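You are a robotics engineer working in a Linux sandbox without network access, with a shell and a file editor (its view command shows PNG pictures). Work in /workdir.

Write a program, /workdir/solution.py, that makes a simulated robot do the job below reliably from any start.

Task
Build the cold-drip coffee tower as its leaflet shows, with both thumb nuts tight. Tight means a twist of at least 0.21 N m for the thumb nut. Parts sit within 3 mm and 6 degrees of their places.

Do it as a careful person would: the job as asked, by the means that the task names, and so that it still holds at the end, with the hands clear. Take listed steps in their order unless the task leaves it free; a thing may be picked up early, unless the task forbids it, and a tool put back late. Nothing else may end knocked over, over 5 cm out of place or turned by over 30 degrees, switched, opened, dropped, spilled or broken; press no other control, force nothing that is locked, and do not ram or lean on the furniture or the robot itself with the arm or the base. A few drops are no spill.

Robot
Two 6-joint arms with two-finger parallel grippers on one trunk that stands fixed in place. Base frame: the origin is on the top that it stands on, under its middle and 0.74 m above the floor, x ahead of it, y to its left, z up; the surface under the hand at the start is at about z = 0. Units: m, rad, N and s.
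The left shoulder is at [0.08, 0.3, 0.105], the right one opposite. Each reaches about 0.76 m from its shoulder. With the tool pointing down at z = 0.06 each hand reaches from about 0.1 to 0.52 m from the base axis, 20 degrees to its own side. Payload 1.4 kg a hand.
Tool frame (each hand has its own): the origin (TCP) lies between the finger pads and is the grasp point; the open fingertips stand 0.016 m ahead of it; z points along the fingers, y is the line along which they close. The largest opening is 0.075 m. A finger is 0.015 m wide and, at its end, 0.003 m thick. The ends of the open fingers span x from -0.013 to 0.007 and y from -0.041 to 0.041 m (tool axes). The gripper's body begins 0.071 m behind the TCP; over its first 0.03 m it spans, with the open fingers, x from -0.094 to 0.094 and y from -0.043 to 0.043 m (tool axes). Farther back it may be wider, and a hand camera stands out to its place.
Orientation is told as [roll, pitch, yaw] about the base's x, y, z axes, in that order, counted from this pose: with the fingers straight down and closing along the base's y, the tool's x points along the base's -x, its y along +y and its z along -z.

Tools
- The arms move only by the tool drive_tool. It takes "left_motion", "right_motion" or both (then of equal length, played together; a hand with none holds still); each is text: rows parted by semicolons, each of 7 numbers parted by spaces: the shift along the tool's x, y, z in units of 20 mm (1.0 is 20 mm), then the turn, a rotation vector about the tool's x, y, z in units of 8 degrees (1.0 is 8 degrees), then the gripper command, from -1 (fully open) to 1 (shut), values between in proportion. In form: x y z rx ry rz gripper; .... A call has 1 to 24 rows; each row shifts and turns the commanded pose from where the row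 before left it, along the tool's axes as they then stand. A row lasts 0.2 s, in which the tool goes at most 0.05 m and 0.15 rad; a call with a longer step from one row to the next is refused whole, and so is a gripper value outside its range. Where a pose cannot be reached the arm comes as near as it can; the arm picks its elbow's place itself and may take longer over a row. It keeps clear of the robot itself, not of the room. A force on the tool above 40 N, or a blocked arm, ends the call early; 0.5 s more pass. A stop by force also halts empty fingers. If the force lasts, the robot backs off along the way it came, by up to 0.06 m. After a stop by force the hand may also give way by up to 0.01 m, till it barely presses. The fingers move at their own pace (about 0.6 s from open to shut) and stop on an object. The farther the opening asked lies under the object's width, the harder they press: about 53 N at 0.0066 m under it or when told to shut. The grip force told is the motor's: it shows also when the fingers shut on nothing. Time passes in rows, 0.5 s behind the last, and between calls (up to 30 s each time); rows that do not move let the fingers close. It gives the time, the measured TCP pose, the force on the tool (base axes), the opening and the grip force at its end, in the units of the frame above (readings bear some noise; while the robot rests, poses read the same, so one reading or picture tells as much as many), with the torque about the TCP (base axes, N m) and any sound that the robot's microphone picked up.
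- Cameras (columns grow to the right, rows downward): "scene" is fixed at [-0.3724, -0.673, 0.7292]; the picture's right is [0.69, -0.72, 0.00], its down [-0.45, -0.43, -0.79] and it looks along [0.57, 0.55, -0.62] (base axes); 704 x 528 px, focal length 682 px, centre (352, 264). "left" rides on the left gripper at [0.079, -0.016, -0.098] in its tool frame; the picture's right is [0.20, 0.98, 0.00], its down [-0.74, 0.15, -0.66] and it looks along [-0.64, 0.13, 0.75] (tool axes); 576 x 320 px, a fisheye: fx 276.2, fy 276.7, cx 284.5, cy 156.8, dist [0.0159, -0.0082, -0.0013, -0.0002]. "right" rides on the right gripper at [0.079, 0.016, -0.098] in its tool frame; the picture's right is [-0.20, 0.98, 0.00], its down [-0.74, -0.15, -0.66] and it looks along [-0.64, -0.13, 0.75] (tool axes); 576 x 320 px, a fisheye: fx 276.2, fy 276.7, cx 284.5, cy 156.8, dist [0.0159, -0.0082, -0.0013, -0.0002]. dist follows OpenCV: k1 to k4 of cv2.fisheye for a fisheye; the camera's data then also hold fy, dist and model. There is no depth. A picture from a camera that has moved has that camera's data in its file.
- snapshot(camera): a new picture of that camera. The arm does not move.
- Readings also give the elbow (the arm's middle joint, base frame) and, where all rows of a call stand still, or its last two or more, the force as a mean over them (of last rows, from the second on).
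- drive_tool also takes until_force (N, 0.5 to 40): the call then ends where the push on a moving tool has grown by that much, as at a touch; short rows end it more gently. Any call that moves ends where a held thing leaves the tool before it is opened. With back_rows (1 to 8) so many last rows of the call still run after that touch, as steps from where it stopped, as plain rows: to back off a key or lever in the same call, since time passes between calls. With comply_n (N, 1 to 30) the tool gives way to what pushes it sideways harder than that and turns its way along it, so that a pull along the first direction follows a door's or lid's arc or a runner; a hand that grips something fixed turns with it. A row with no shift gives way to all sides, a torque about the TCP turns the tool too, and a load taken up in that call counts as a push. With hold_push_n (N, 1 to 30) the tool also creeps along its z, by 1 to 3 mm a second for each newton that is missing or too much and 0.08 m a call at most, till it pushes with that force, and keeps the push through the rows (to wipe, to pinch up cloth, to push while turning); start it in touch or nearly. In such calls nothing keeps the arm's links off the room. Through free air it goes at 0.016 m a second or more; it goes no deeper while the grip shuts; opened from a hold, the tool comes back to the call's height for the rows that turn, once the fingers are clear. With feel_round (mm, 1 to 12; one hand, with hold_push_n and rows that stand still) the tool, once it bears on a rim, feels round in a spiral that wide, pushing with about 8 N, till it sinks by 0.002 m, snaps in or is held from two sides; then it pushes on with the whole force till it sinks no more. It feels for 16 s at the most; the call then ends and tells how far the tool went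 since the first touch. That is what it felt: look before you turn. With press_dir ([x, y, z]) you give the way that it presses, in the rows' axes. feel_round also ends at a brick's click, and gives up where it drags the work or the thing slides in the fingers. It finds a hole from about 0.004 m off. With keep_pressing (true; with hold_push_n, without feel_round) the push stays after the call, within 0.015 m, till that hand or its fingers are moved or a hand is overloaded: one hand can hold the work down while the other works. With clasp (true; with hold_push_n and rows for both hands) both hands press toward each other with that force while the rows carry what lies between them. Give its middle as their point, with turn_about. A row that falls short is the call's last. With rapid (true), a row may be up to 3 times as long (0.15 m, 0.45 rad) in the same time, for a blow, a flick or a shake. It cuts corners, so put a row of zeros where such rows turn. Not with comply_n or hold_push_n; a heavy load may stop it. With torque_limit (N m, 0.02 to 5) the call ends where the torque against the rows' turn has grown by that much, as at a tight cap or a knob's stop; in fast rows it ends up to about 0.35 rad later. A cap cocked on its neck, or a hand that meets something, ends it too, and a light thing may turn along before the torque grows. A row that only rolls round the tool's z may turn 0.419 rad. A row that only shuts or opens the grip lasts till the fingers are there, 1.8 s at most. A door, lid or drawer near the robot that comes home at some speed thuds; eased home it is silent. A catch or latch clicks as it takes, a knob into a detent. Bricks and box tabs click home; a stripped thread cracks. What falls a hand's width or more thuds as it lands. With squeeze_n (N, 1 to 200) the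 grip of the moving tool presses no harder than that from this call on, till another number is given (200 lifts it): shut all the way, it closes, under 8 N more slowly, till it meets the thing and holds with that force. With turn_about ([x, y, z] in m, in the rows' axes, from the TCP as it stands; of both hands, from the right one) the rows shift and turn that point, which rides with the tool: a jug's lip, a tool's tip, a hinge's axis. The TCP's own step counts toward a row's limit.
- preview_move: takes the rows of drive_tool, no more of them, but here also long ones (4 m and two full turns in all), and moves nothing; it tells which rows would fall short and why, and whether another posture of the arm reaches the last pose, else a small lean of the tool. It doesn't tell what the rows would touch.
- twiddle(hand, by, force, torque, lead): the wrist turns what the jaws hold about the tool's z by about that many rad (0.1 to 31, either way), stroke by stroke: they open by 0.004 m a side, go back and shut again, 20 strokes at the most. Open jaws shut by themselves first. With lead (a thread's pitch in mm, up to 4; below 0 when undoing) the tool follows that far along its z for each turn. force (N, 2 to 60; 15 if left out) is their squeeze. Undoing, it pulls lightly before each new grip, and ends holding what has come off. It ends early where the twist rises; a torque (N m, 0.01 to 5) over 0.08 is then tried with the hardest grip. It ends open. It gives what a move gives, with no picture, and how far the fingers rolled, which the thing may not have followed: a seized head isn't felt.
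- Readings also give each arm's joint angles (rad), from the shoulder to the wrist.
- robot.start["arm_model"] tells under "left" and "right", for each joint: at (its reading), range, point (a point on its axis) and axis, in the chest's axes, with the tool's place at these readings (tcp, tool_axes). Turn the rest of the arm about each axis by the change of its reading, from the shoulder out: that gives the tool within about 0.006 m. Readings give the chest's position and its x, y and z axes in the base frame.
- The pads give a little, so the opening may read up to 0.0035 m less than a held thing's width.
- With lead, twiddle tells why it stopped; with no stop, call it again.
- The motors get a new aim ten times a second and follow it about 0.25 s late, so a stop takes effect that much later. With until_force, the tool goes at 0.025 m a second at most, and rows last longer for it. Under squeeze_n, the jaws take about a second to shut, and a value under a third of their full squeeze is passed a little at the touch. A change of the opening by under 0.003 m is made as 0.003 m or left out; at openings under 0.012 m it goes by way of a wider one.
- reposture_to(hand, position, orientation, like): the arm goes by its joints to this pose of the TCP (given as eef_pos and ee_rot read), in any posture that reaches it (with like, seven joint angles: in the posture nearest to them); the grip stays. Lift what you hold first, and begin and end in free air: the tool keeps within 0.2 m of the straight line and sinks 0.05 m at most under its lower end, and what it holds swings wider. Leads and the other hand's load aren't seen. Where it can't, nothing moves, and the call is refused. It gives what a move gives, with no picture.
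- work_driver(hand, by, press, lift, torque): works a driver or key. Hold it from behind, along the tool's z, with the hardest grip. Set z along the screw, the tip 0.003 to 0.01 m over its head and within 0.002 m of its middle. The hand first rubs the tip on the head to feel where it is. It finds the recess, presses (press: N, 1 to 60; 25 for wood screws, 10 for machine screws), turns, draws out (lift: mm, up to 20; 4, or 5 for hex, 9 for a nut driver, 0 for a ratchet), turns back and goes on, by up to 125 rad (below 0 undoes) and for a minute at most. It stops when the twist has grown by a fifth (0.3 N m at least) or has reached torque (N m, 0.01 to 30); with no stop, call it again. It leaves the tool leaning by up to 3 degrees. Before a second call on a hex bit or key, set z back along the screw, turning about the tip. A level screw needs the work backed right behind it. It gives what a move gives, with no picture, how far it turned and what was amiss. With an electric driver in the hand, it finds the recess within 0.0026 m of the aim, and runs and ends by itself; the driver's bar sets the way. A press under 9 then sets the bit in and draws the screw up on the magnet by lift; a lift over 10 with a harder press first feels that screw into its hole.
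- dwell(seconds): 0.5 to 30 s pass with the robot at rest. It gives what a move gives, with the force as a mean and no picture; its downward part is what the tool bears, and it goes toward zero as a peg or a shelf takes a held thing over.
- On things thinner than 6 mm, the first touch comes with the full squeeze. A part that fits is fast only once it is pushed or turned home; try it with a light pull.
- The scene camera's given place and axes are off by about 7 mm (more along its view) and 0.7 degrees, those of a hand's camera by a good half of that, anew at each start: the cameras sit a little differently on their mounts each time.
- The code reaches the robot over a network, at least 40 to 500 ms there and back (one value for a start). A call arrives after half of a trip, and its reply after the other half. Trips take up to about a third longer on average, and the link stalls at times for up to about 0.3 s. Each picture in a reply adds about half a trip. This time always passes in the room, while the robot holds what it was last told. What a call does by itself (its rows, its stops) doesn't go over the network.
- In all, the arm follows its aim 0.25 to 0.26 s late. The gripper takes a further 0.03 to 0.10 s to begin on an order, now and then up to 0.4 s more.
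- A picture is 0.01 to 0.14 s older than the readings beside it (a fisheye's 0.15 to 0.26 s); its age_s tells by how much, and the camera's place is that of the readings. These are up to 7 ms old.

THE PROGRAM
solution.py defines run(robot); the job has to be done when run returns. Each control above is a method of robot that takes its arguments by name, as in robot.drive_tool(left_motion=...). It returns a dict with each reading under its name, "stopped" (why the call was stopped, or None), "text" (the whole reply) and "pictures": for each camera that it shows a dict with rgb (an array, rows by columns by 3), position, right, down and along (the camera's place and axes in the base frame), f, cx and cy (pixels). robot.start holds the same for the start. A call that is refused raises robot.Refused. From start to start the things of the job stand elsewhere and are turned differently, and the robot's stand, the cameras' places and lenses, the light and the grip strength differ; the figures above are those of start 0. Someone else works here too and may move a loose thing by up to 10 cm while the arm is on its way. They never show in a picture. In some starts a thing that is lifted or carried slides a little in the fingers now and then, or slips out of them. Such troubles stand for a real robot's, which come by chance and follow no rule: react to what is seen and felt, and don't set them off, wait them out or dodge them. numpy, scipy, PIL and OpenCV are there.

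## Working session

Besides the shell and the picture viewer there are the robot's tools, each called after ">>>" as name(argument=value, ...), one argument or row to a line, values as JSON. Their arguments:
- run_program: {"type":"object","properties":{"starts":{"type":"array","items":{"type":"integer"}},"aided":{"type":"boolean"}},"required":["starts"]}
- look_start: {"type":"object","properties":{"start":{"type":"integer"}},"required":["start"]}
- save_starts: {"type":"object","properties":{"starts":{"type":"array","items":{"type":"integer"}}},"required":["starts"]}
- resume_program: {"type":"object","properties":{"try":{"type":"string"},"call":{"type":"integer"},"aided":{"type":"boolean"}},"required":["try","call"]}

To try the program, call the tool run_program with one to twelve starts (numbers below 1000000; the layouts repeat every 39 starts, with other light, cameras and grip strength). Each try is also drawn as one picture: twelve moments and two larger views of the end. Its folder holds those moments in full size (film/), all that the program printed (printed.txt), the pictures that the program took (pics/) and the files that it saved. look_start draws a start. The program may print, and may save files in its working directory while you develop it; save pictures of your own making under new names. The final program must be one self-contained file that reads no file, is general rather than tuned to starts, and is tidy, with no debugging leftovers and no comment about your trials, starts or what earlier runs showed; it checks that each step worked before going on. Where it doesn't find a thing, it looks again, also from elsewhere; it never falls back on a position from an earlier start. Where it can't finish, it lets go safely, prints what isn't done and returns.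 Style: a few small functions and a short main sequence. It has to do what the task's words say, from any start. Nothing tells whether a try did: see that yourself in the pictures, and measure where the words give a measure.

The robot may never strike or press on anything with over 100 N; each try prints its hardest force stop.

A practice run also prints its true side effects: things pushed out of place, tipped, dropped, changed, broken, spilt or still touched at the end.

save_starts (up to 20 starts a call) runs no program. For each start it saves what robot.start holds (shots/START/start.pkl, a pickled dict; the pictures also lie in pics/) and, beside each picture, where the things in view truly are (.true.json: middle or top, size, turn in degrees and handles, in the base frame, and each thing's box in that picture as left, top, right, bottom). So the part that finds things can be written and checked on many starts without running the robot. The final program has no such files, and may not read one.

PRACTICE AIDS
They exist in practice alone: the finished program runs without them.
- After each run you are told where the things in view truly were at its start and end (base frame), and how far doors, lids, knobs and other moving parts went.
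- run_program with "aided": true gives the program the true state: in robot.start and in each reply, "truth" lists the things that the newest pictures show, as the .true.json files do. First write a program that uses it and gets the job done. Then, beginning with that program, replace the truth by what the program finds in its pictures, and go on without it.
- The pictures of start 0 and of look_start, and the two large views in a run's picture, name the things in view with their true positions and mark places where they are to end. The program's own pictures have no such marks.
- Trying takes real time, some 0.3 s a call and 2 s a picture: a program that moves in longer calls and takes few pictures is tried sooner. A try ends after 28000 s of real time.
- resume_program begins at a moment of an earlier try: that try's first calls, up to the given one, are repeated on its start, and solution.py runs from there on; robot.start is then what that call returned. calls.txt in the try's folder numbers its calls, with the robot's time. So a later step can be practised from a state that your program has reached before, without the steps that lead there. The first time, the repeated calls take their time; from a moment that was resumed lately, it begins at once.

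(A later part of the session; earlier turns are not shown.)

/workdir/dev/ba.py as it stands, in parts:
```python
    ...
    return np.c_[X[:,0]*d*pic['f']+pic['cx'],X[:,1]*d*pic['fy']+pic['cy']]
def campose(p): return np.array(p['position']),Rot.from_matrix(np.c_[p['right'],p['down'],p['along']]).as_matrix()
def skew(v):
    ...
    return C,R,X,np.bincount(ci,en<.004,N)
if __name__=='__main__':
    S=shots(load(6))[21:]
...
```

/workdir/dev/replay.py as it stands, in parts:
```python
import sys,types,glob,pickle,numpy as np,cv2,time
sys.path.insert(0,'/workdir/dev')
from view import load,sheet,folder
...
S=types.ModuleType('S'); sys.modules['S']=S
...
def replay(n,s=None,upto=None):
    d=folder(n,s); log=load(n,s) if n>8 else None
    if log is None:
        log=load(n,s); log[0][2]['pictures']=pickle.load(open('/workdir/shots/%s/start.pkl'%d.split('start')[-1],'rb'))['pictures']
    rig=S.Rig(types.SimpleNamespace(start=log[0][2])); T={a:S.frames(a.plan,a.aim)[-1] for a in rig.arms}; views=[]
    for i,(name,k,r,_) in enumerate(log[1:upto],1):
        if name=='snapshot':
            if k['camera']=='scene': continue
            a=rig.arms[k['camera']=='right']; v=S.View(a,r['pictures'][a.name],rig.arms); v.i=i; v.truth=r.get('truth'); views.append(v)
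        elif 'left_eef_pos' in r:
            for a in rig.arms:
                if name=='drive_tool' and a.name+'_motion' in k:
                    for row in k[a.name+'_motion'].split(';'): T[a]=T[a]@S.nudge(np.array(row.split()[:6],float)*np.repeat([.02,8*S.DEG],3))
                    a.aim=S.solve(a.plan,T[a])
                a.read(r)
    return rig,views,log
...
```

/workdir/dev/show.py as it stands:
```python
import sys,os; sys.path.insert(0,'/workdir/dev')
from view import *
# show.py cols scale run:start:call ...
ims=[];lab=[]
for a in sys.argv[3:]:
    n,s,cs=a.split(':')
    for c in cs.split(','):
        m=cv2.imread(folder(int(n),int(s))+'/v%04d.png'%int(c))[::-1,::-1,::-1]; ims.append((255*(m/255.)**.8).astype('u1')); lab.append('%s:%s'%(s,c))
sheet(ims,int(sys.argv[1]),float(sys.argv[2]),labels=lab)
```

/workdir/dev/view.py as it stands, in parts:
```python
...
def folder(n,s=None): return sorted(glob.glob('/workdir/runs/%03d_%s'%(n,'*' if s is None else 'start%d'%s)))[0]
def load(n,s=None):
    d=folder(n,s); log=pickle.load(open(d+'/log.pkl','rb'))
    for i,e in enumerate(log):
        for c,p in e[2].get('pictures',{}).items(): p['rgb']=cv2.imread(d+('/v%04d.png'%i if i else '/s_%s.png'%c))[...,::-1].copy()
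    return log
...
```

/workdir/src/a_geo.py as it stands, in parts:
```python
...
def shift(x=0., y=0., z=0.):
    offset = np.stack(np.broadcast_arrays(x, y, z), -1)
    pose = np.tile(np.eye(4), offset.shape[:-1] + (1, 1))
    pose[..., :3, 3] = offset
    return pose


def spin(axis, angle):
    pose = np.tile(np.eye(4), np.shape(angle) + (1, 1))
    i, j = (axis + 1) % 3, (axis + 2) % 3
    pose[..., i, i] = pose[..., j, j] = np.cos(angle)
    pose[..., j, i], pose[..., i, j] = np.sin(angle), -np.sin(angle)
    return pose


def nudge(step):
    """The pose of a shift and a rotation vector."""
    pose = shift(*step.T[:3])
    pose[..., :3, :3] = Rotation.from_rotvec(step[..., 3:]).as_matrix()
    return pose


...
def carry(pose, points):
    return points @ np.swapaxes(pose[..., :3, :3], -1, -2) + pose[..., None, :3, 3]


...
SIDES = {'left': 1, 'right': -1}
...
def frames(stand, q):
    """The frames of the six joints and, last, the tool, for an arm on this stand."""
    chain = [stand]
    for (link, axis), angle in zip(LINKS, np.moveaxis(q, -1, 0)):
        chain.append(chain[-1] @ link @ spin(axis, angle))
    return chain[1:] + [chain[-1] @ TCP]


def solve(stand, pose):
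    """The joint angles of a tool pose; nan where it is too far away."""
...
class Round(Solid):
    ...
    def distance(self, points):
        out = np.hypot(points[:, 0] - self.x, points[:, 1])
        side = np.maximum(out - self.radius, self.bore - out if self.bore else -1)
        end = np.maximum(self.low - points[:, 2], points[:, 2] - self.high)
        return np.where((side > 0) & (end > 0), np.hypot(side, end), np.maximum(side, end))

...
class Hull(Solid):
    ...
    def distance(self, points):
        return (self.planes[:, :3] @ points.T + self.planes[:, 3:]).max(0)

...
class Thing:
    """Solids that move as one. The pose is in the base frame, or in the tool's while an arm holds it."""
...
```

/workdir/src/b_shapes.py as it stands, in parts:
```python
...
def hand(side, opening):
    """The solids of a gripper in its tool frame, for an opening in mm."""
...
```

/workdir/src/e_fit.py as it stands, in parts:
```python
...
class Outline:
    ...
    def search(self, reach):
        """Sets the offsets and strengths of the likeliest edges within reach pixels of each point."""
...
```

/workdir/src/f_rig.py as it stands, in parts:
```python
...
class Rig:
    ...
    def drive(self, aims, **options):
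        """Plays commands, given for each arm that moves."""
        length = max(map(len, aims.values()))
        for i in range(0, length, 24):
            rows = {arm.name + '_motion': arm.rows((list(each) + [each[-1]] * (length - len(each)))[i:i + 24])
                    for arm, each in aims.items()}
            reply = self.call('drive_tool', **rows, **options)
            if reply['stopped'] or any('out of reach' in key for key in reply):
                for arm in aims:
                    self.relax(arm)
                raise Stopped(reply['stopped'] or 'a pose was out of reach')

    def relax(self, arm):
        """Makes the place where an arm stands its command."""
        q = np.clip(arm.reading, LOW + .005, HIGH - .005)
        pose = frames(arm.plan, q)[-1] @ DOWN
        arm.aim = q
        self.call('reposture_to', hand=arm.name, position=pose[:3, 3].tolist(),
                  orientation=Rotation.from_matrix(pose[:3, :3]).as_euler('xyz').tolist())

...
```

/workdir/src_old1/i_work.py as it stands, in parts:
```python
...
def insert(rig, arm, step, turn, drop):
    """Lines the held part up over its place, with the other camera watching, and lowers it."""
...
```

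```bash
cd /workdir
cat > dev/oor.py <<'E'
import sys; sys.path.insert(0,'/workdir/dev')
from replay import *
def logof(n,s): return pickle.load(open(folder(n,s)+'/log.pkl','rb'))
def pose(r,h):
    T=S.shift(*r[h+'_eef_pos']); T[:3,:3]=S.Rotation.from_euler('xyz',r[h+'_ee_rot']).as_matrix(); return T@S.DOWN
PLAN={h:S.shift(.06,.3*k,.105) for h,k in S.SIDES.items()}
if __name__=='__main__':
  for s in sys.argv[2:]:
    log=logof(int(sys.argv[1]),int(s)); T={h:pose(log[0][2],h) for h in PLAN}; shown=0
    for i,(name,k,r,_) in enumerate(log[1:],1):
        if name=='reposture_to': T[k['hand']]=pose(r,k['hand']) if 0 else pose({k['hand']+'_eef_pos':k['position'],k['hand']+'_ee_rot':k['orientation']},k['hand'])
        if name!='drive_tool': continue
        for h in PLAN:
            if h+'_motion' not in k: continue
            Q=[]
            for row in k[h+'_motion'].split(';'): T[h]=T[h]@S.nudge(np.array(row.split()[:6],float)*np.repeat([.02,8*S.DEG],3)); Q.append(S.solve(PLAN[h],T[h]))
            key=[x for x in r if 'out of reach' in x]
            if key and shown<3:
                shown+=1; q=S.solve(PLAN[h],pose(r,h)); Q=np.array(Q); j=np.abs(Q-q).max(1).argmin()
                print(s,i,h,'row',j+1,'/',len(Q),'q',q.round(2),'aim',Q[min(j+1,len(Q)-1)].round(2),'tcp',np.round(r[h+'_eef_pos'],2),str(r[key[0]])[:130])
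E
python dev/oor.py 16 35 0 11 1 9 2 17 22
```

```text
35 182 right row 9 / 24 q [1.43 0.04 1.31 0.53 0.09 0.66] aim [ 1.44 -0.01  1.28  0.51  0.07  0.7 ] tcp [0.12 0.17 0.37] row 10 (row 10: the arm would meet the other arm; short by 0.026 m and 0.052 rad)
35 959 left row 1 / 4 q [-1.42  0.58  0.79  1.05 -0.96 -0.8 ] aim [-1.47  0.59  0.82  0.99 -1.   -0.82] tcp [ 0.25 -0.18  0.27] row 1 (row 1: the arm would meet the other arm; short by 0.009 m and 0.017 rad)
35 962 left row 1 / 5 q [-1.43  0.58  0.79  1.05 -0.97 -0.81] aim [-1.46  0.54  0.84  1.   -1.   -0.8 ] tcp [ 0.25 -0.18  0.27] row 2 (row 2: the arm would meet the other arm; short by 0.007 m and 0.017 rad)
0 143 left row 9 / 22 q [-1.43  0.38  0.81  0.94 -0.41 -0.15] aim [-1.47  0.34  0.77  0.89 -0.41 -0.19] tcp [ 0.19 -0.18  0.34] row 10 (row 10: the arm would meet the other arm; short by 0.01 m and 0.035 rad)
0 1171 right row 18 / 22 q [-0.63 -0.6   1.46  1.52 -0.46 -0.19] aim [-0.67 -0.61  1.48  1.52 -0.48 -0.22] tcp [ 0.22 -0.33  0.33] row 20 (row 20: joint 4 at its end (1 is at the shoulder); short by 0.004 m and 0.035 rad)
11 62 right row 8 / 21 q [1.5  0.24 1.26 0.96 1.02 1.01] aim [1.49 0.26 1.27 0.97 1.07 1.02] tcp [0.21 0.12 0.28] row 9 (row 9: the arm would meet the other arm; short by 0.003 m and 0.017 rad)
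11 87 left row 7 / 21 q [-1.49  0.31  1.24  1.41 -1.16  0.94] aim [-1.51  0.34  1.23  1.4  -1.2   0.94] tcp [ 0.25 -0.02  0.31] row 8 (row 8: the arm would meet the other arm; short by 0.007 m and 0.017 rad)
11 89 left row 1 / 12 q [-1.49  0.3   1.26  1.38 -1.16  0.97] aim [-1.53  0.35  1.3   1.36 -1.11  1.01] tcp [ 0.25 -0.03  0.31] row 1 (row 1: the arm would meet the other arm; short by 0.008 m and 0.017 rad)
1 156 right row 5 / 10 q [1.48 0.3  0.96 0.66 0.48 0.31] aim [1.5  0.34 0.96 0.68 0.46 0.3 ] tcp [0.17 0.21 0.37] row 6 (row 6: the arm would meet the other arm; short by 0.016 m and 0.035 rad)
1 158 right row 1 / 6 q [1.49 0.3  0.96 0.66 0.48 0.31] aim [1.5  0.36 0.97 0.69 0.45 0.3 ] tcp [0.17 0.21 0.37] row 1 (row 1: the arm would meet the other arm; short by 0.015 m and 0.035 rad)
1 160 right row 1 / 5 q [1.49 0.3  0.96 0.66 0.48 0.31] aim [1.51 0.37 0.98 0.69 0.44 0.29] tcp [0.17 0.21 0.37] row 1 (row 1: the arm would meet the other arm; short by 0.021 m and 0.052 rad)
9 88 left row 18 / 24 q [-1.47 -0.03  1.17  0.5   0.22  0.36] aim [-1.47 -0.01  1.19  0.54  0.17  0.41] tcp [ 0.09 -0.15  0.47] row 19 (row 19: the arm would meet the other arm; short by 0.014 m and 0.052 rad)
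9 91 left row 1 / 24 q [-1.47 -0.03  1.18  0.5   0.21  0.37] aim [-1.48  0.01  1.22  0.55  0.14  0.44] tcp [ 0.09 -0.15  0.46] row 1 (row 1: the arm would meet the other arm; short by 0.008 m and 0.017 rad)
9 93 left row 1 / 24 q [-1.47 -0.03  1.18  0.51  0.2   0.37] aim [-1.48 -0.01  1.22  0.58  0.13  0.43] tcp [ 0.09 -0.15  0.46] row 1 (row 1: the arm would meet the other arm; short by 0.01 m and 0.035 rad)
2 84 right row 1 / 24 q [ 1.25  0.14  1.8   1.29  0.41 -1.2 ] aim [ 1.28  0.11  1.75  1.32  0.44 -1.13] tcp [ 0.24 -0.07  0.13] row 2 (row 2: the arm would meet the other arm; short by 0.011 m and 0.052 rad)
2 87 right row 1 / 24 q [ 1.24  0.13  1.8   1.29  0.41 -1.2 ] aim [ 1.22  0.08  1.71  1.32  0.47 -1.17] tcp [ 0.25 -0.07  0.13] row 1 (row 1: the arm would meet the other arm; short by 0.012 m and 0.035 rad)
2 89 right row 1 / 24 q [ 1.25  0.13  1.8   1.29  0.41 -1.2 ] aim [ 1.28  0.05  1.74  1.31  0.47 -1.19] tcp [ 0.24 -0.07  0.13] row 1 (row 1: the arm would meet the other arm; short by 0.011 m and 0.035 rad)
17 201 right row 20 / 24 q [1.59 0.45 1.43 1.22 0.58 1.73] aim [1.65 0.5  1.38 1.24 0.54 1.71] tcp [0.11 0.1  0.09] row 20 (row 20: the arm would meet the other arm; short by 0.006 m and 0.017 rad)
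17 203 right row 1 / 5 q [1.61 0.45 1.42 1.23 0.57 1.73] aim [1.66 0.5  1.39 1.24 0.53 1.71] tcp [0.1  0.11 0.09] row 1 (row 1: the arm would meet the other arm; short by 0.004 m and 0.017 rad)
17 205 right row 1 / 5 q [1.62 0.45 1.42 1.23 0.57 1.73] aim [1.69 0.52 1.37 1.26 0.64 1.78] tcp [0.09 0.11 0.09] row 1 (row 1: the arm would meet the other arm; short by 0.007 m and 0.017 rad)
22 674 right row 9 / 14 q [1.47 0.31 1.1  1.06 0.36 0.24] aim [1.51 0.37 1.03 1.14 0.48 0.39] tcp [0.15 0.14 0.24] row 10 (row 10: the arm would meet the other arm; short by 0.001 m and 0.122 rad)
22 689 right row 9 / 14 q [1.47 0.31 1.11 1.05 0.37 0.24] aim [1.5  0.36 1.05 1.11 0.46 0.39] tcp [0.15 0.14 0.24] row 10 (row 10: the arm would meet the other arm; short by 0.001 m and 0.105 rad)
22 705 right row 9 / 14 q [1.47 0.31 1.11 1.04 0.36 0.25] aim [1.5  0.36 1.05 1.12 0.47 0.39] tcp [0.15 0.14 0.24] row 10 (row 10: the arm would meet the other arm; short by 0.001 m and 0.105 rad)
```

```bash
cd /workdir; cat > dev/oor2.py <<'E'
import sys; sys.path.insert(0,'/workdir/dev')
from oor import *
seen=[]
def parts(h,q,w):
    ch=S.frames(PLAN[h],q); H=S.hand(S.SIDES[h],round(w*1e3))
    return {'fing':S.Thing('h',ch[-1],H[:4]),'palm':S.Thing('h',ch[-1],H[4:7]),'cam':S.Thing('h',ch[-1],H[7:]),**{'L%d'%i:S.Thing('l',ch[j]@p,[s]) for i,(j,p,s) in enumerate(S.LIMBS)}}
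for s in sys.argv[2:]:
    for i,(name,k,r,_) in enumerate(logof(int(sys.argv[1]),int(s))):
        for key in [x for x in r if 'out of reach' in x]:
            h=key.split()[0]; o='left' if h=='right' else 'right'; q=S.solve(PLAN[h],pose(r,h)); p=S.solve(PLAN[o],pose(r,o)); why=r[key].split(': ')[1].split(';')[0]
            if any(abs(q-x).max()<.12 for x in seen): continue
            seen.append(q); A=parts(h,q,r[h+'_gripper_width']); B=parts(o,p,r[o+'_gripper_width']); B['mast']=S.Thing('mast',S.spin(1,-.2)); B['foot']=S.Thing('foot',S.shift(.06,.3*S.SIDES[o]))
            D=sorted((b.distance(S.carry(a.pose,a.points)).min(),x,y) for x,a in A.items() for y,b in B.items())
            m=np.array([S.SIDES[h],1,1,1,S.SIDES[h],S.SIDES[h]])
            print(s,i,h[0],why[-22:],(q*m).round(2),(p*m*[-1,1,1,1,-1,-1]).round(1),' '.join('%s-%s %.0f'%(x,y,d*1e3) for d,x,y in D[:3]))
E
python dev/oor2.py 16 35 0 11 1 9 2 17 22 3; python - <<'E'
import pickle
s=pickle.load(open('/workdir/shots/0/start.pkl','rb')); print([k for k in s]); print(s['text'][-900:])
E
```

```text
35 182 r uld meet the other arm [-1.43  0.04  1.31  0.53 -0.09 -0.66] [ 1.1 -0.5  1.5  1.3 -0.  -0. ] fing-L1 46 fing-L0 48 palm-L2 51
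35 959 l uld meet the other arm [-1.42  0.58  0.79  1.05 -0.96 -0.8 ] [ 1.1 -0.5  1.5  1.2 -0.  -0. ] L3-L1 33 L4-L1 36 L3-L2 38
35 1083 l (1 is at the shoulder) [ 0.98 -0.69  1.66  1.42  0.69 -2.05] [ 1.1 -0.5  1.5  1.3  0.   0. ] L0-mast 95 L1-mast 98 L2-mast 114
35 1148 r  meet the robot's body [-1.56 -0.27  2.49  1.09 -0.2   1.56] [ 1.1 -0.5  1.5  1.3 -0.  -0. ] L4-mast 39 L3-mast 45 fing-mast 57
0 143 l uld meet the other arm [-1.43  0.38  0.81  0.94 -0.41 -0.15] [ 1.1 -0.4  1.5  1.3 -0.   0.1] fing-L1 51 fing-L0 52 fing-L2 54
0 1171 r (1 is at the shoulder) [ 0.63 -0.6   1.46  1.52  0.46  0.19] [ 1.1 -0.5  1.5  1.3  0.   0. ] L0-mast 139 L2-mast 144 L1-mast 145
11 62 r uld meet the other arm [-1.5   0.24  1.26  0.96 -1.02 -1.01] [ 1.1 -0.4  1.5  1.2 -0.   0. ] L4-L2 41 L4-L1 43 L3-L2 54
11 87 l uld meet the other arm [-1.49  0.31  1.24  1.41 -1.16  0.94] [ 1.1 -0.5  1.5  1.3 -0.   0.1] L4-L0 27 L4-L1 32 L3-L0 34
11 343 l uld meet the other arm [-1.44  0.35  1.23  1.15 -0.37  1.12] [ 1.1 -0.5  1.5  1.3 -0.   0.1] L4-L1 37 L3-L0 37 L4-L0 37
11 388 l uld meet the other arm [-1.47  0.29  1.25  1.27 -0.6  -1.2 ] [ 1.1 -0.5  1.5  1.3 -0.   0.1] L4-L0 37 L4-L1 39 L3-L0 44
11 481 l uld meet the other arm [-1.45  0.36  1.16  1.34 -0.54 -1.49] [ 1.1 -0.5  1.5  1.3 -0.   0.1] L4-L0 36 L4-L1 37 L3-L0 39
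11 698 r uld meet the other arm [-1.5   0.2   1.62  0.13 -0.86 -0.25] [ 1.1 -0.4  1.5  1.2 -0.   0. ] L3-L0 40 L4-L1 44 L4-L2 45
1 156 r uld meet the other arm [-1.48  0.3   0.96  0.66 -0.48 -0.31] [ 1.1 -0.5  1.5  1.3 -0.   0. ] palm-L1 42 palm-L2 46 cam-L1 47
9 88 l uld meet the other arm [-1.47 -0.03  1.17  0.5   0.22  0.36] [ 1.1 -0.5  1.5  1.3 -0.1 -0. ] fing-L1 32 fing-L2 34 fing-L0 86
9 1371 r uld meet the other arm [-1.49  0.12  1.47  0.33 -0.55 -0.38] [ 1.1 -0.4  1.5  1.3 -0.  -0.1] fing-L0 32 fing-L1 32 palm-L1 51
2 84 r uld meet the other arm [-1.25  0.14  1.8   1.29 -0.41  1.2 ] [-0.8  0.7  1.1  1.1  0.6  1.4] cam-fing 30 L4-L1 38 fing-palm 41
2 95 r uld meet the other arm [-1.63  0.08  1.34  1.15 -0.6   1.11] [-0.8  0.7  1.1  1.1  0.7  1.4] fing-L1 38 fing-L0 40 palm-mast 44
2 156 l uld meet the other arm [-1.46  0.28  1.46  0.13 -0.54 -0.14] [ 1.1 -0.5  1.5  1.3  0.  -0.1] L3-L1 38 L3-L2 39 L4-L1 42
2 207 l uld meet the other arm [-1.42  0.48  1.29  0.17 -0.39 -0.16] [ 1.1 -0.5  1.5  1.3  0.  -0.1] L3-L1 30 L4-L1 35 L3-L0 35
17 201 r uld meet the other arm [-1.59  0.45  1.43  1.22 -0.58 -1.73] [ 1.1 -0.5  1.5  1.3 -0.   0.1] L4-L0 10 L3-L0 13 L3-L1 24
22 674 r uld meet the other arm [-1.47  0.31  1.1   1.06 -0.36 -0.24] [ 1.1 -0.4  1.5  1.3 -0.   0. ] L4-L1 39 L4-L2 41 L3-L2 46
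22 1088 r uld meet the other arm [-1.43  0.28  1.18  0.96 -0.15  0.09] [ 1.1 -0.4  1.5  1.3 -0.   0. ] palm-L0 38 palm-L1 39 fing-L0 42
22 1096 r pose from this posture [-1.38  0.28  1.17  1.   -0.01  0.22] [ 1.1 -0.4  1.5  1.3 -0.   0. ] fing-L1 38 fing-L0 38 palm-L1 41
22 2363 r uld meet the other arm [-1.47  0.28  1.17  1.01 -0.26 -0.11] [ 1.1 -0.4  1.5  1.3 -0.   0. ] palm-L0 38 palm-L1 38 fing-L0 42
3 1076 r (1 is at the shoulder) [-0.61  0.57  0.76  1.41  1.39  1.32] [ 1.1 -0.5  1.5  1.3  0.   0. ] L0-mast 204 fing-fing 226 palm-fing 236
['stopped', 'text', 'clock', 'left_eef_pos', 'left_ee_rot', 'left_force', 'left_wrist_torque', 'left_gripper_width', 'left_grasp_force', 'left_joint angles', 'left_elbow', 'right_eef_pos', 'right_ee_rot', 'right_force', 'right_wrist_torque', 'right_gripper_width', 'right_grasp_force', 'right_joint angles', 'right_elbow', 'chest position', 'chest axes', 'pictures', 'arm_model']
clock: 0.0
left_eef_pos: [0.397, 0.2936, 0.1123]
left_ee_rot: [-0.015, 0.014, 0.009]
left_force: [-0.1, -0.7, -0.8]
left_wrist_torque: [0.01, 0.0, 0.03]
left_gripper_width: 0.0749
left_grasp_force: 0.1
left_joint angles: [0.009, 0.438, 0.0, 1.34, 1.375, 1.555, 0.019]
left_elbow: [0.1919, 0.299, 0.3441]
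right_eef_pos: [0.3979, -0.2943, 0.1217]
right_ee_rot: [0.011, 0.021, -0.011]
right_force: [-0.1, 0.7, -0.7]
right_wrist_torque: [0.02, -0.02, 0.0]
right_gripper_width: 0.0749
right_grasp_force: 0.0
right_joint angles: [0.009, 0.452, 0.0, 1.286, 1.424, 1.559, 0.019]
right_elbow: [0.1951, -0.2992, 0.3423]
chest position: [-0.0, -0.0001, 0.1051]
chest axes: [[1.0, 0.0, 0.0], [0.0, 1.0, 0.0], [0.0, 0.0, 1.0]]
```

```bash
cd /workdir; cat > dev/st.sh <<'E'
#!/bin/sh
# st.sh run start : compact stroke log
grep -h 'STROKE\|SWEEP\|PRINT\|DONE.*nut' /workdir/runs/$1_start$2/out.txt | sed 's/STROKE//; s/before: //; s/ t=[0-9]* r=[0-9]*//; s/np.True_/T/; s/np.False_/F/; s/False/F/g; s/True/T/g; s/[,()]//g; s/ w 0.0/ w/; s/  */ /g; s/0\.\([0-9]\)/.\1/g; s/\.0 / /g' | cut -c1-135
E
chmod +x dev/st.sh; dev/st.sh 016 3 | sed -n '/SWEEP/,$p' | awk '/SWEEP/{n++} n==2' | awk 'NR<8 || NR>17' | head -28;  dev/st.sh 016 11 | sed -n '/SWEEP/,$p' | awk 'NR<3 || (NR>18 && NR<45)'
```

```text
[909] SWEEP 121 right t 75
[924] 121 F F z 212.98 w272 15.1 F [5.5 -6.7 -3.5] M [-.14 .05 .11] nut [.3 .116 .23] 176 base [.301 .191 .12] -91 0
[933] 121 F F z 212.53 w254 15.6 F [2.7 -6.4 -2.7] M [-.16 .01 .09] nut [.303 .113 .23] 71 base [.306 .188 .12] -92 0
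[940] 121 F F z 212.18 w254 14.1 F [3 -8.6 -2.3] M [-.19 .05 .14] nut [.308 .112 .229] -65 base [.308 .187 .12] -9 0
[949] 121 F F z 211.78 w27 13 F [2.5 -9 -3.5] M [-.02 .06 .11] nut [.308 .112 .229] 171 base [.308 .187 .12] -9 0
[958] 121 F F z 211.43 w254 14.8 F [4.3 -7.4 -.6] M [-.1 .03 .13] nut [.307 .112 .228] 7 base [.308 .187 .12] -91 0
[964] 120 F F z 211.03 w272 15.8 F [3.7 -7.1 -4.0] M [-.03 .06 .13] nut [.307 .112 .228] -47 base [.308 .187 .12] -91 0
[509] SWEEP 116 right t 65
[520] 116 F F z 212.66 w256 13.4 F [4.6 -3.4 -3.6] M [-.14 .05 .08] nut [.237 .034 .23] -152 base [.228 .108 .12] -83 0
[610] 117 F F z 206.04 w256 1.2 F [5.9 -3.9 -3.1] M [-.08 .03 .1] nut [.236 .033 .223] 117 base [.227 .107 .12] -83 0
[615] 117 F F z 205.72 w27 12 F [5.5 -3.4 -4.8] M [-.1 .05 .09] nut [.236 .033 .223] 14 base [.227 .107 .12] -83 0
[621] 35 F T z 205.52 w25 35.8 F [4.7 3 3.2] M [.01 .11 .14] nut [.236 .033 .223] -25 base [.227 .107 .12] -83 0
[628] 34 F T z 205.41 w268 38.5 F [6 2 2.5] M [-.03 .06 .35] nut [.236 .033 .223] -53 base [.227 .107 .12] -83 0
[634] 19 T T z 205.37 w25 41.5 F [-3.6 -1.2 .1] M [-.14 .29 .07] nut [.236 .032 .223] -54 base [.227 .107 .12] -83 0
[641] 33 T T z 205.32 w25 4.5 F [.8 .4 .1] M [.04 .25 .2] nut [.235 .032 .223] -67 base [.227 .107 .12] -83 0
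[649] 1 T T z 205.34 w266 36.8 F [-1.1 .5 .3] M [-.05 .07 .11] nut [.235 .032 .223] -67 base [.227 .107 .12] -84 0
[650] DONE screw nut setbacks 0 err[-9.5 2.5 -0. ] tilt .5/0 [-75. -.7 205.3]
[686] DONE mount nut setbacks 0 err[-12.2 3.1 .7] tilt 2.8/0 [ 75.7 1.1 213.5]
[686] SWEEP 56 right t 75
[700] 50 T F z 213.23 w257 9.3 F [1.1 -5.4 -.7] M [-.05 -.03 .11] nut [.218 .181 .23] -121 base [.227 .107 .12] -83 0
[706] 34 F T z 213.14 w25 36.9 F [-1.1 -6.2 .2] M [ -.05 .09] nut [.217 .182 .23] -151 base [.226 .107 .12] -83 0
[712] 52 F F z 212.99 w268 12.9 F [.8 -6.2 .1] M [-.13 -.06 .1] nut [.217 .182 .23] 16 base [.226 .107 .12] -83 0
[721] 53 F F z 212.85 w254 13.3 F [2 -6.5 .9] M [-.11 -.1 .09] nut [.216 .182 .23] 106 base [.226 .107 .12] -83 0
[730] 53 F F z 212.71 w254 13.9 F [4.2 -5.8 .2] M [-.06 -.05 .11] nut [.216 .182 .23] 59 base [.225 .107 .12] -83 0
[739] 53 F F z 212.55 w254 13.4 F [3.3 -5.1 -1.0] M [-.07 -.11 .11] nut [.216 .182 .229] 14 base [.225 .107 .12] -83 0
[748] 52 F F z 212.41 w254 14.6 F [2.8 -5.1 -.7] M [ -.15 .09] nut [.21 .182 .229] -3 base [.222 .108 .12] -81 0
[757] 52 F F z 212.27 w254 13.7 F [4.3 -3.5 -1.0] M [-.12 -.18 .1] nut [.209 .182 .229] -74 base [.222 .108 .12] -8 0
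[766] 53 F F z 212.12 w254 13.9 F [2.3 -2.6 -.8] M [-.08 -.14 .12] nut [.206 .182 .229] -119 base [.22 .109 .12] -79 0
[775] 53 F F z 211.97 w254 13.9 F [3.5 -2.8 -2.6] M [-.07 -.17 .13] nut [.203 .183 .229] -163 base [.219 .109 .12] -78 0
[784] 52 F F z 211.82 w254 14.9 F [.8 -2.6 -1.4] M [-.2 -.14 .15] nut [.195 .182 .229] 153 base [.214 .11 .12] -75 0
[793] 54 F F z 211.67 w254 14.9 F [3 -2.7 -.7] M [-.1 -.13 .16] nut [.193 .182 .228] 106 base [.213 .11 .12] -75 0
[799] 53 F F z 211.53 w254 13.5 F [2.6 -1.2 -1.3] M [-.1 -.12 .15] nut [.19 .182 .228] 64 base [.211 .11 .12] -74 0
[808] 53 F F z 211.38 w254 13.5 F [1.8 -2.8 -3.2] M [-.07 -.14 .13] nut [.185 .182 .228] 22 base [.208 .111 .12] -72 0
[814] 53 F F z 211.23 w254 13.1 F [1.9 -3.7 -.7] M [-.11 -.19 .17] nut [.177 .181 .228] -22 base [.204 .112 .12] -69 0
[821] 54 F F z 211.08 w254 14.1 F [1.4 -1.3 -2.3] M [-.1 -.08 .12] nut [.175 .181 .228] -66 base [.203 .112 .12] -68 0
```

```bash
cd /workdir; cat > dev/lg.sh <<'E'
#!/bin/sh
# lg.sh run start from to
awk -v a=$3 -v b=$4 '{n=substr($1,2)+0} n>=a && n<=b' /workdir/runs/$1_start$2/out.txt | sed 's/ t=[0-9]* r=[0-9]*//; s/np.True_/T/; s/np.False_/F/; s/False/F/g; s/True/T/g; s/[,()]//g; s/  */ /g; s/\[ /[/g; s/; the commanded pose is now the measured one//' | cut -c1-${5:-190}
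E
chmod +x dev/lg.sh; dev/lg.sh 016 11 776 800; dev/lg.sh 016 3 910 934
```

```text
[776] slide miss [-8.2 0.2 2.3] F [-3.5 -4.6 -2.7]
[777] look r nut 0/0.00 err[-9.6 1.5 0.7] tilt 2.2/0 | at [75.7 0.9 212. ] lean [-0.7 -2. ] | base 0/0.00 err[-9.7 1.1 0.5] tilt 0.3/0 yaw 101.8/-78.0
[781] creep 4 miss [[-1.5 0.6 0.1]]
[782] grip r 0.0 -> 26.5 13.1
[784] grip r 41.6 -> 41.4 0.1
[784] STROKE 52 F F z 211.82 w 0.0254 14.9 F [0.8 -2.6 -1.4] M [-0.2 -0.14 0.15] before: nut [0.195 0.182 0.229] 153.0 base [0.214 0.11 0.12] -75.0 0
[785] slide miss [-8.6 0. 1.6] F [-3.7 -5.2 -3.2]
[786] look r nut 0/0.00 err[-5.3 2.5 0.4] tilt 1.9/0 | at [75.7 0.9 211.8] lean [-0.7 -2. ] | base 0/0.00 err[-8. -0.1 0.5] tilt 0.4/0 yaw 101.6/-75.0
[790] creep 4 miss [[1.6 -0.9 2.7]]
[791] grip r 0.0 -> 25.4 14.4
[793] grip r 41.6 -> 41.2 0.1
[793] STROKE 54 F F z 211.67 w 0.0254 14.9 F [3.0 -2.7 -0.7] M [-0.1 -0.13 0.16] before: nut [0.193 0.182 0.228] 106.0 base [0.213 0.11 0.12] -75.0 0
[794] slide miss [-7.1 0.7 6. ] F [-3.3 -3.6 -3.0]
[795] look r nut 0/0.00 err[-9.5 1.7 1.4] tilt 2.1/0 | at [75.7 0.9 211.7] lean [-0.7 -2. ] | base 0/0.00 err[-8.7 0.6 0.5] tilt 0.2/0 yaw 105.4/-75.0
[796] creep 1 miss [[-0.0 0.6 0.3]]
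[797] grip r 0.0 -> 26.6 13.2
[799] grip r 41.6 -> 41.2 0.0
[799] STROKE 53 F F z 211.53 w 0.0254 13.5 F [2.6 -1.2 -1.3] M [-0.1 -0.12 0.15] before: nut [0.19 0.182 0.228] 64.0 base [0.211 0.11 0.12] -74.0 0
[800] slide miss [-5.8 1.6 2.3] F [-2.7 -5.5 -2.2]
[910] grip l 4.0 -> 4.6 0.1
[912] grip r 41.6 -> 41.4 0.1
[915] look r nut 143/0.43 err[-4.3 3.4 0.6] tilt 0.6/0 | at [74.9 0.1 213.4] lean [0.5 0.4] | base 3/0.41 err[-3.8 3.2 -0.4] tilt 0.1/0 yaw -91.3/-91.0
[916] slide miss [-5.4 -0.9 -0.3] F [7.3 2.7 2.6]
[917] look r nut 143/0.52 err[-4.5 3.5 0.6] tilt 0.2/0 | at [74.9 0. 213.3] lean [0.2 -0.1] | base 0/0.00 err[-4. 3.3 -0.3] tilt 0.1/0 yaw -91.3/-91.0
[921] creep 4 miss [[0.3 -0.6 -3.3]]
[922] grip r 0.0 -> 27.2 15.4
[924] grip r 41.6 -> 42.0 0.1
[924] STROKE 121 F F z 212.98 w 0.0272 15.1 F [5.5 -6.7 -3.5] M [-0.14 0.05 0.11] before: nut [0.3 0.116 0.23] 176.0 base [0.301 0.191 0.12] -91.0 0
[925] slide miss [-1.3 -0.1 -3.9] F [-8.1 -2.5 -3.7]
[926] look r nut 131/0.49 err[-3.8 2.8 0.2] tilt 0.1/0 | at [74.9 0. 212.9] lean [0.2 -0.2] | base 0/0.00 err[-3.1 2.5 -0.3] tilt 0.2/0 yaw -91.6/-91.0
[930] creep 4 miss [[0.6 -0.3 -3.5]]
[931] grip r 0.0 -> 27.0 14.3
[933] grip r 41.6 -> 41.4 0.1
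[933] STROKE 121 F F z 212.53 w 0.0254 15.6 F [2.7 -6.4 -2.7] M [-0.16 0.01 0.09] before: nut [0.303 0.113 0.23] 71.0 base [0.306 0.188 0.12] -92.0 0
[934] slide miss [0.2 1.9 -6.3] F [-8.2 -1.5 -3.0]
```

```bash
cd /workdir; python dev/show.py 3 0.8 16:11:777,786,617 16:3:917,926,935
```

```text
(no output)
```

View /tmp/m.png

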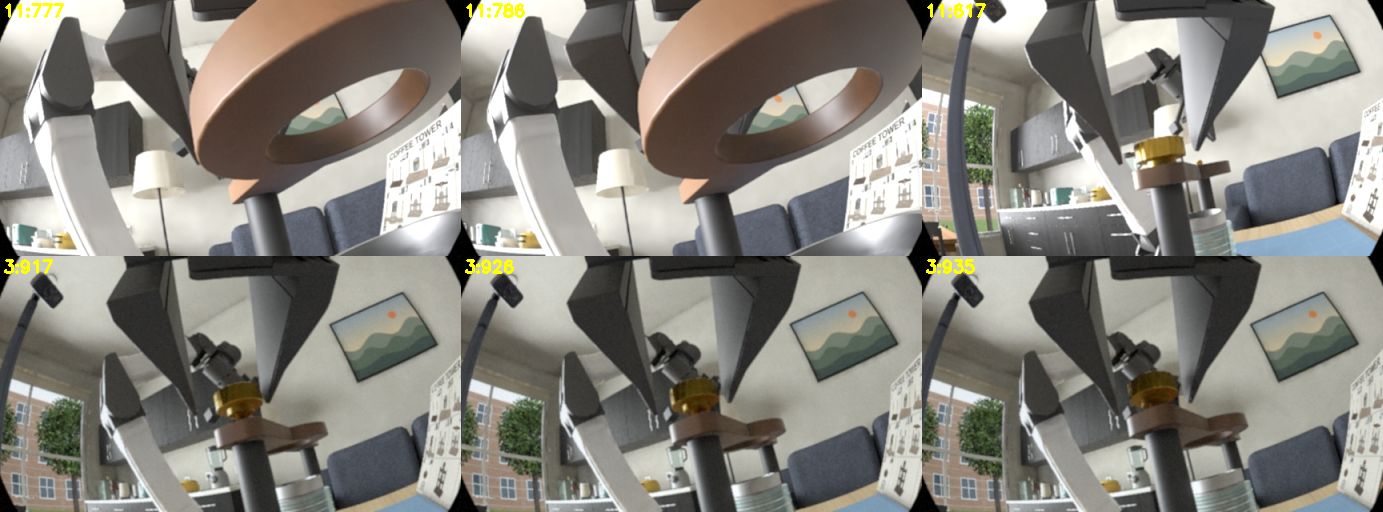

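```bash
cd /workdir; cat > dev/sweeps.py <<'E'
import sys,re,numpy as np
for s in sys.argv[2:]:
    cur=None; out=[]
    for l in open('/workdir/runs/%s_start%s/out.txt'%(sys.argv[1],s)):
        if 'SWEEP' in l: cur=[l.split('SWEEP')[1].strip(),[],l.split()[0][1:],[],[]]; out.append(cur)
        elif cur and 'creep' in l: cur[3].append(int(l.split('creep')[1].split()[0]))
        elif cur and 'look' in l and ' nut ' in l: cur[4].append([float(x) for x in re.search(r'nut (\d+)/([\d.]+)',l).groups()])
        elif cur and 'STROKE' in l:
            m=re.search(r'z ([\d.]+) .*nut \[(.*?)\] (\S+) base \[(.*?)\] (\S+)',l)
            if m: cur[1].append([float(m[1]),*eval(m[2]),float(m[3]),*eval(m[4]),float(m[5])])
        elif 'DONE' in l or 'PRINT' in l: cur=None
    for name,r,c,cr,lk in out:
        r=np.array(r)
        if len(r)<3: continue
        free=r[r[:,3]>.2235] if (r[:,3]>.2235).sum()>1 else r[:1]; d=lambda a:'%4.0fmm %3.0fdeg'%(np.hypot(*(a[-1,1:3]-a[0,1:3]))*1e3,a[-1,-1]-a[0,-1])
        print(s,c,name.ljust(16),'nut',r[0,1:3],'free n%2d'%len(free),d(free),'| tight n%2d'%(len(r)-len(free)),d(r[len(free)-1:]),'z %.1f'%r[-1,0],'creep %.1f'%np.mean(cr),'see %d/%.2f'%tuple(np.median(lk,0)))
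E
python dev/sweeps.py 016 35 0 12 3 5 11 9 2 17 22
```

```text
35 439 86 right t 65    nut [ 0.294 -0.188] free n22    0mm   0deg | tight n19   37mm -14deg z 205.6 creep 1.3 see 140/0.54
35 726 76 right t 65    nut [ 0.281 -0.189] free n 1    0mm   0deg | tight n27   57mm -27deg z 205.1 creep 1.7 see 130/0.59
35 965 76 left t 65     nut [ 0.264 -0.187] free n 1    0mm   0deg | tight n 6    7mm   8deg z 205.1 creep 2.6 see 113/0.42
35 1026 73 right t 40    nut [ 0.262 -0.194] free n 1    0mm   0deg | tight n 2    0mm   0deg z 205.8 creep 4.0 see 144/0.45
35 1217 116 left t 65    nut [ 0.281 -0.045] free n19    1mm   0deg | tight n12    0mm   0deg z 205.1 creep 0.6 see 130/0.42
0 659 116 left t 65    nut [ 0.36  -0.045] free n20    0mm  -1deg | tight n18    2mm   0deg z 205.5 creep 0.5 see 128/0.45
0 1263 96 right t 70    nut [ 0.338 -0.193] free n21    0mm   0deg | tight n37   30mm -12deg z 205.7 creep 0.6 see 112/0.44
0 1623 53 right t 30    nut [ 0.308 -0.188] free n 1    0mm   0deg | tight n 2    1mm   0deg z 205.9 creep 0.3 see 129/0.63
12 576 107 right t 60   nut [ 0.3   -0.085] free n21    1mm   0deg | tight n17    1mm  -1deg z 205.3 creep 0.6 see 137/0.51
12 837 111 left t 65    nut [0.3   0.065] free n19    1mm   0deg | tight n17    1mm   0deg z 205.5 creep 0.8 see 129/0.46
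3 698 82 left t 50     nut [0.3   0.265] free n24    1mm  -1deg | tight n 5    1mm   0deg z 205.7 creep 0.6 see 143/0.36
3 909 121 right t 75   nut [0.3   0.116] free n 8    9mm   0deg | tight n 0    0mm   0deg z 210.4 creep 3.4 see 124/0.53
3 1027 121 right t 70   nut [0.331 0.096] free n 3   18mm  -3deg | tight n 0    0mm   0deg z 208.1 creep 4.0 see 79/0.05
5 514 86 right t 65    nut [ 0.251 -0.135] free n22    1mm   0deg | tight n22    1mm   0deg z 205.4 creep 0.3 see 123/0.48
5 804 107 left t 60    nut [0.25  0.016] free n21    0mm   0deg | tight n34    1mm  -1deg z 205.1 creep 0.5 see 140/0.39
5 1126 112 left t 60    nut [0.251 0.017] free n 1    0mm   0deg | tight n20    1mm   0deg z 205.3 creep 1.1 see 118/0.39
11 509 116 right t 65   nut [0.237 0.034] free n17    1mm   0deg | tight n 7    1mm  -1deg z 205.3 creep 0.4 see 146/0.41
11 686 56 right t 75    nut [0.218 0.181] free n17   49mm  17deg | tight n 0    0mm   0deg z 210.9 creep 3.0 see 0/0.00
11 837 66 right t 75    nut [0.166 0.18 ] free n 5   10mm   4deg | tight n 0    0mm   0deg z 210.1 creep 1.7 see 0/0.00
11 880 66 right t 65    nut [0.155 0.178] free n16   19mm   7deg | tight n 9    2mm   0deg z 205.9 creep 1.4 see 0/0.00
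9 477 116 right t 70   nut [0.3   0.115] free n18    1mm   0deg | tight n28    0mm  -1deg z 205.1 creep 1.2 see 117/0.60
9 834 81 left t 65     nut [0.301 0.264] free n22    1mm   0deg | tight n42    4mm  -3deg z 204.2 creep 0.5 see 101/0.56
9 1233 81 left t 75     nut [0.304 0.267] free n 1    0mm   0deg | tight n17    9mm -11deg z 203.8 creep 1.2 see 78/0.69
2 501 117 left t 60    nut [ 0.299 -0.016] free n17    0mm   0deg | tight n 8    0mm   0deg z 205.3 creep 0.0 see 150/0.44
17 426 116 left t 70    nut [ 0.269 -0.007] free n18    0mm  -1deg | tight n34    3mm -10deg z 204.3 creep 1.3 see 11/0.05
17 864 81 left t 75     nut [ 0.135 -0.068] free n 8    1mm   0deg | tight n32    8mm   1deg z 205.4 creep 0.8 see 125/0.47
22 486 97 right t 45    nut [0.12  0.001] free n 3    0mm   0deg | tight n24    0mm   0deg z 205.9 creep 0.0 see 134/0.43
22 665 73 right t 40    nut [0.155 0.147] free n24    2mm   1deg | tight n45    4mm   1deg z 206.8 creep 0.3 see 135/0.42
22 1114 78 right t 40    nut [0.152 0.146] free n 1    0mm   0deg | tight n65    2mm   0deg z 206.9 creep 0.2 see 145/0.43
22 1526 78 right t 40    nut [0.15  0.147] free n 1    0mm   0deg | tight n65    3mm   1deg z 206.9 creep 0.2 see 145/0.44
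22 1933 73 right t 40    nut [0.147 0.147] free n 1    0mm   0deg | tight n68    4mm   1deg z 206.7 creep 0.1 see 145/0.39
22 2357 73 right t 40    nut [0.143 0.149] free n 1    0mm   0deg | tight n68    4mm   0deg z 206.3 creep 0.2 see 145/0.37
22 2788 73 right t 40    nut [0.139 0.15 ] free n 1    0mm   0deg | tight n68    0mm  -1deg z 206.3 creep 0.0 see 144/0.38
```

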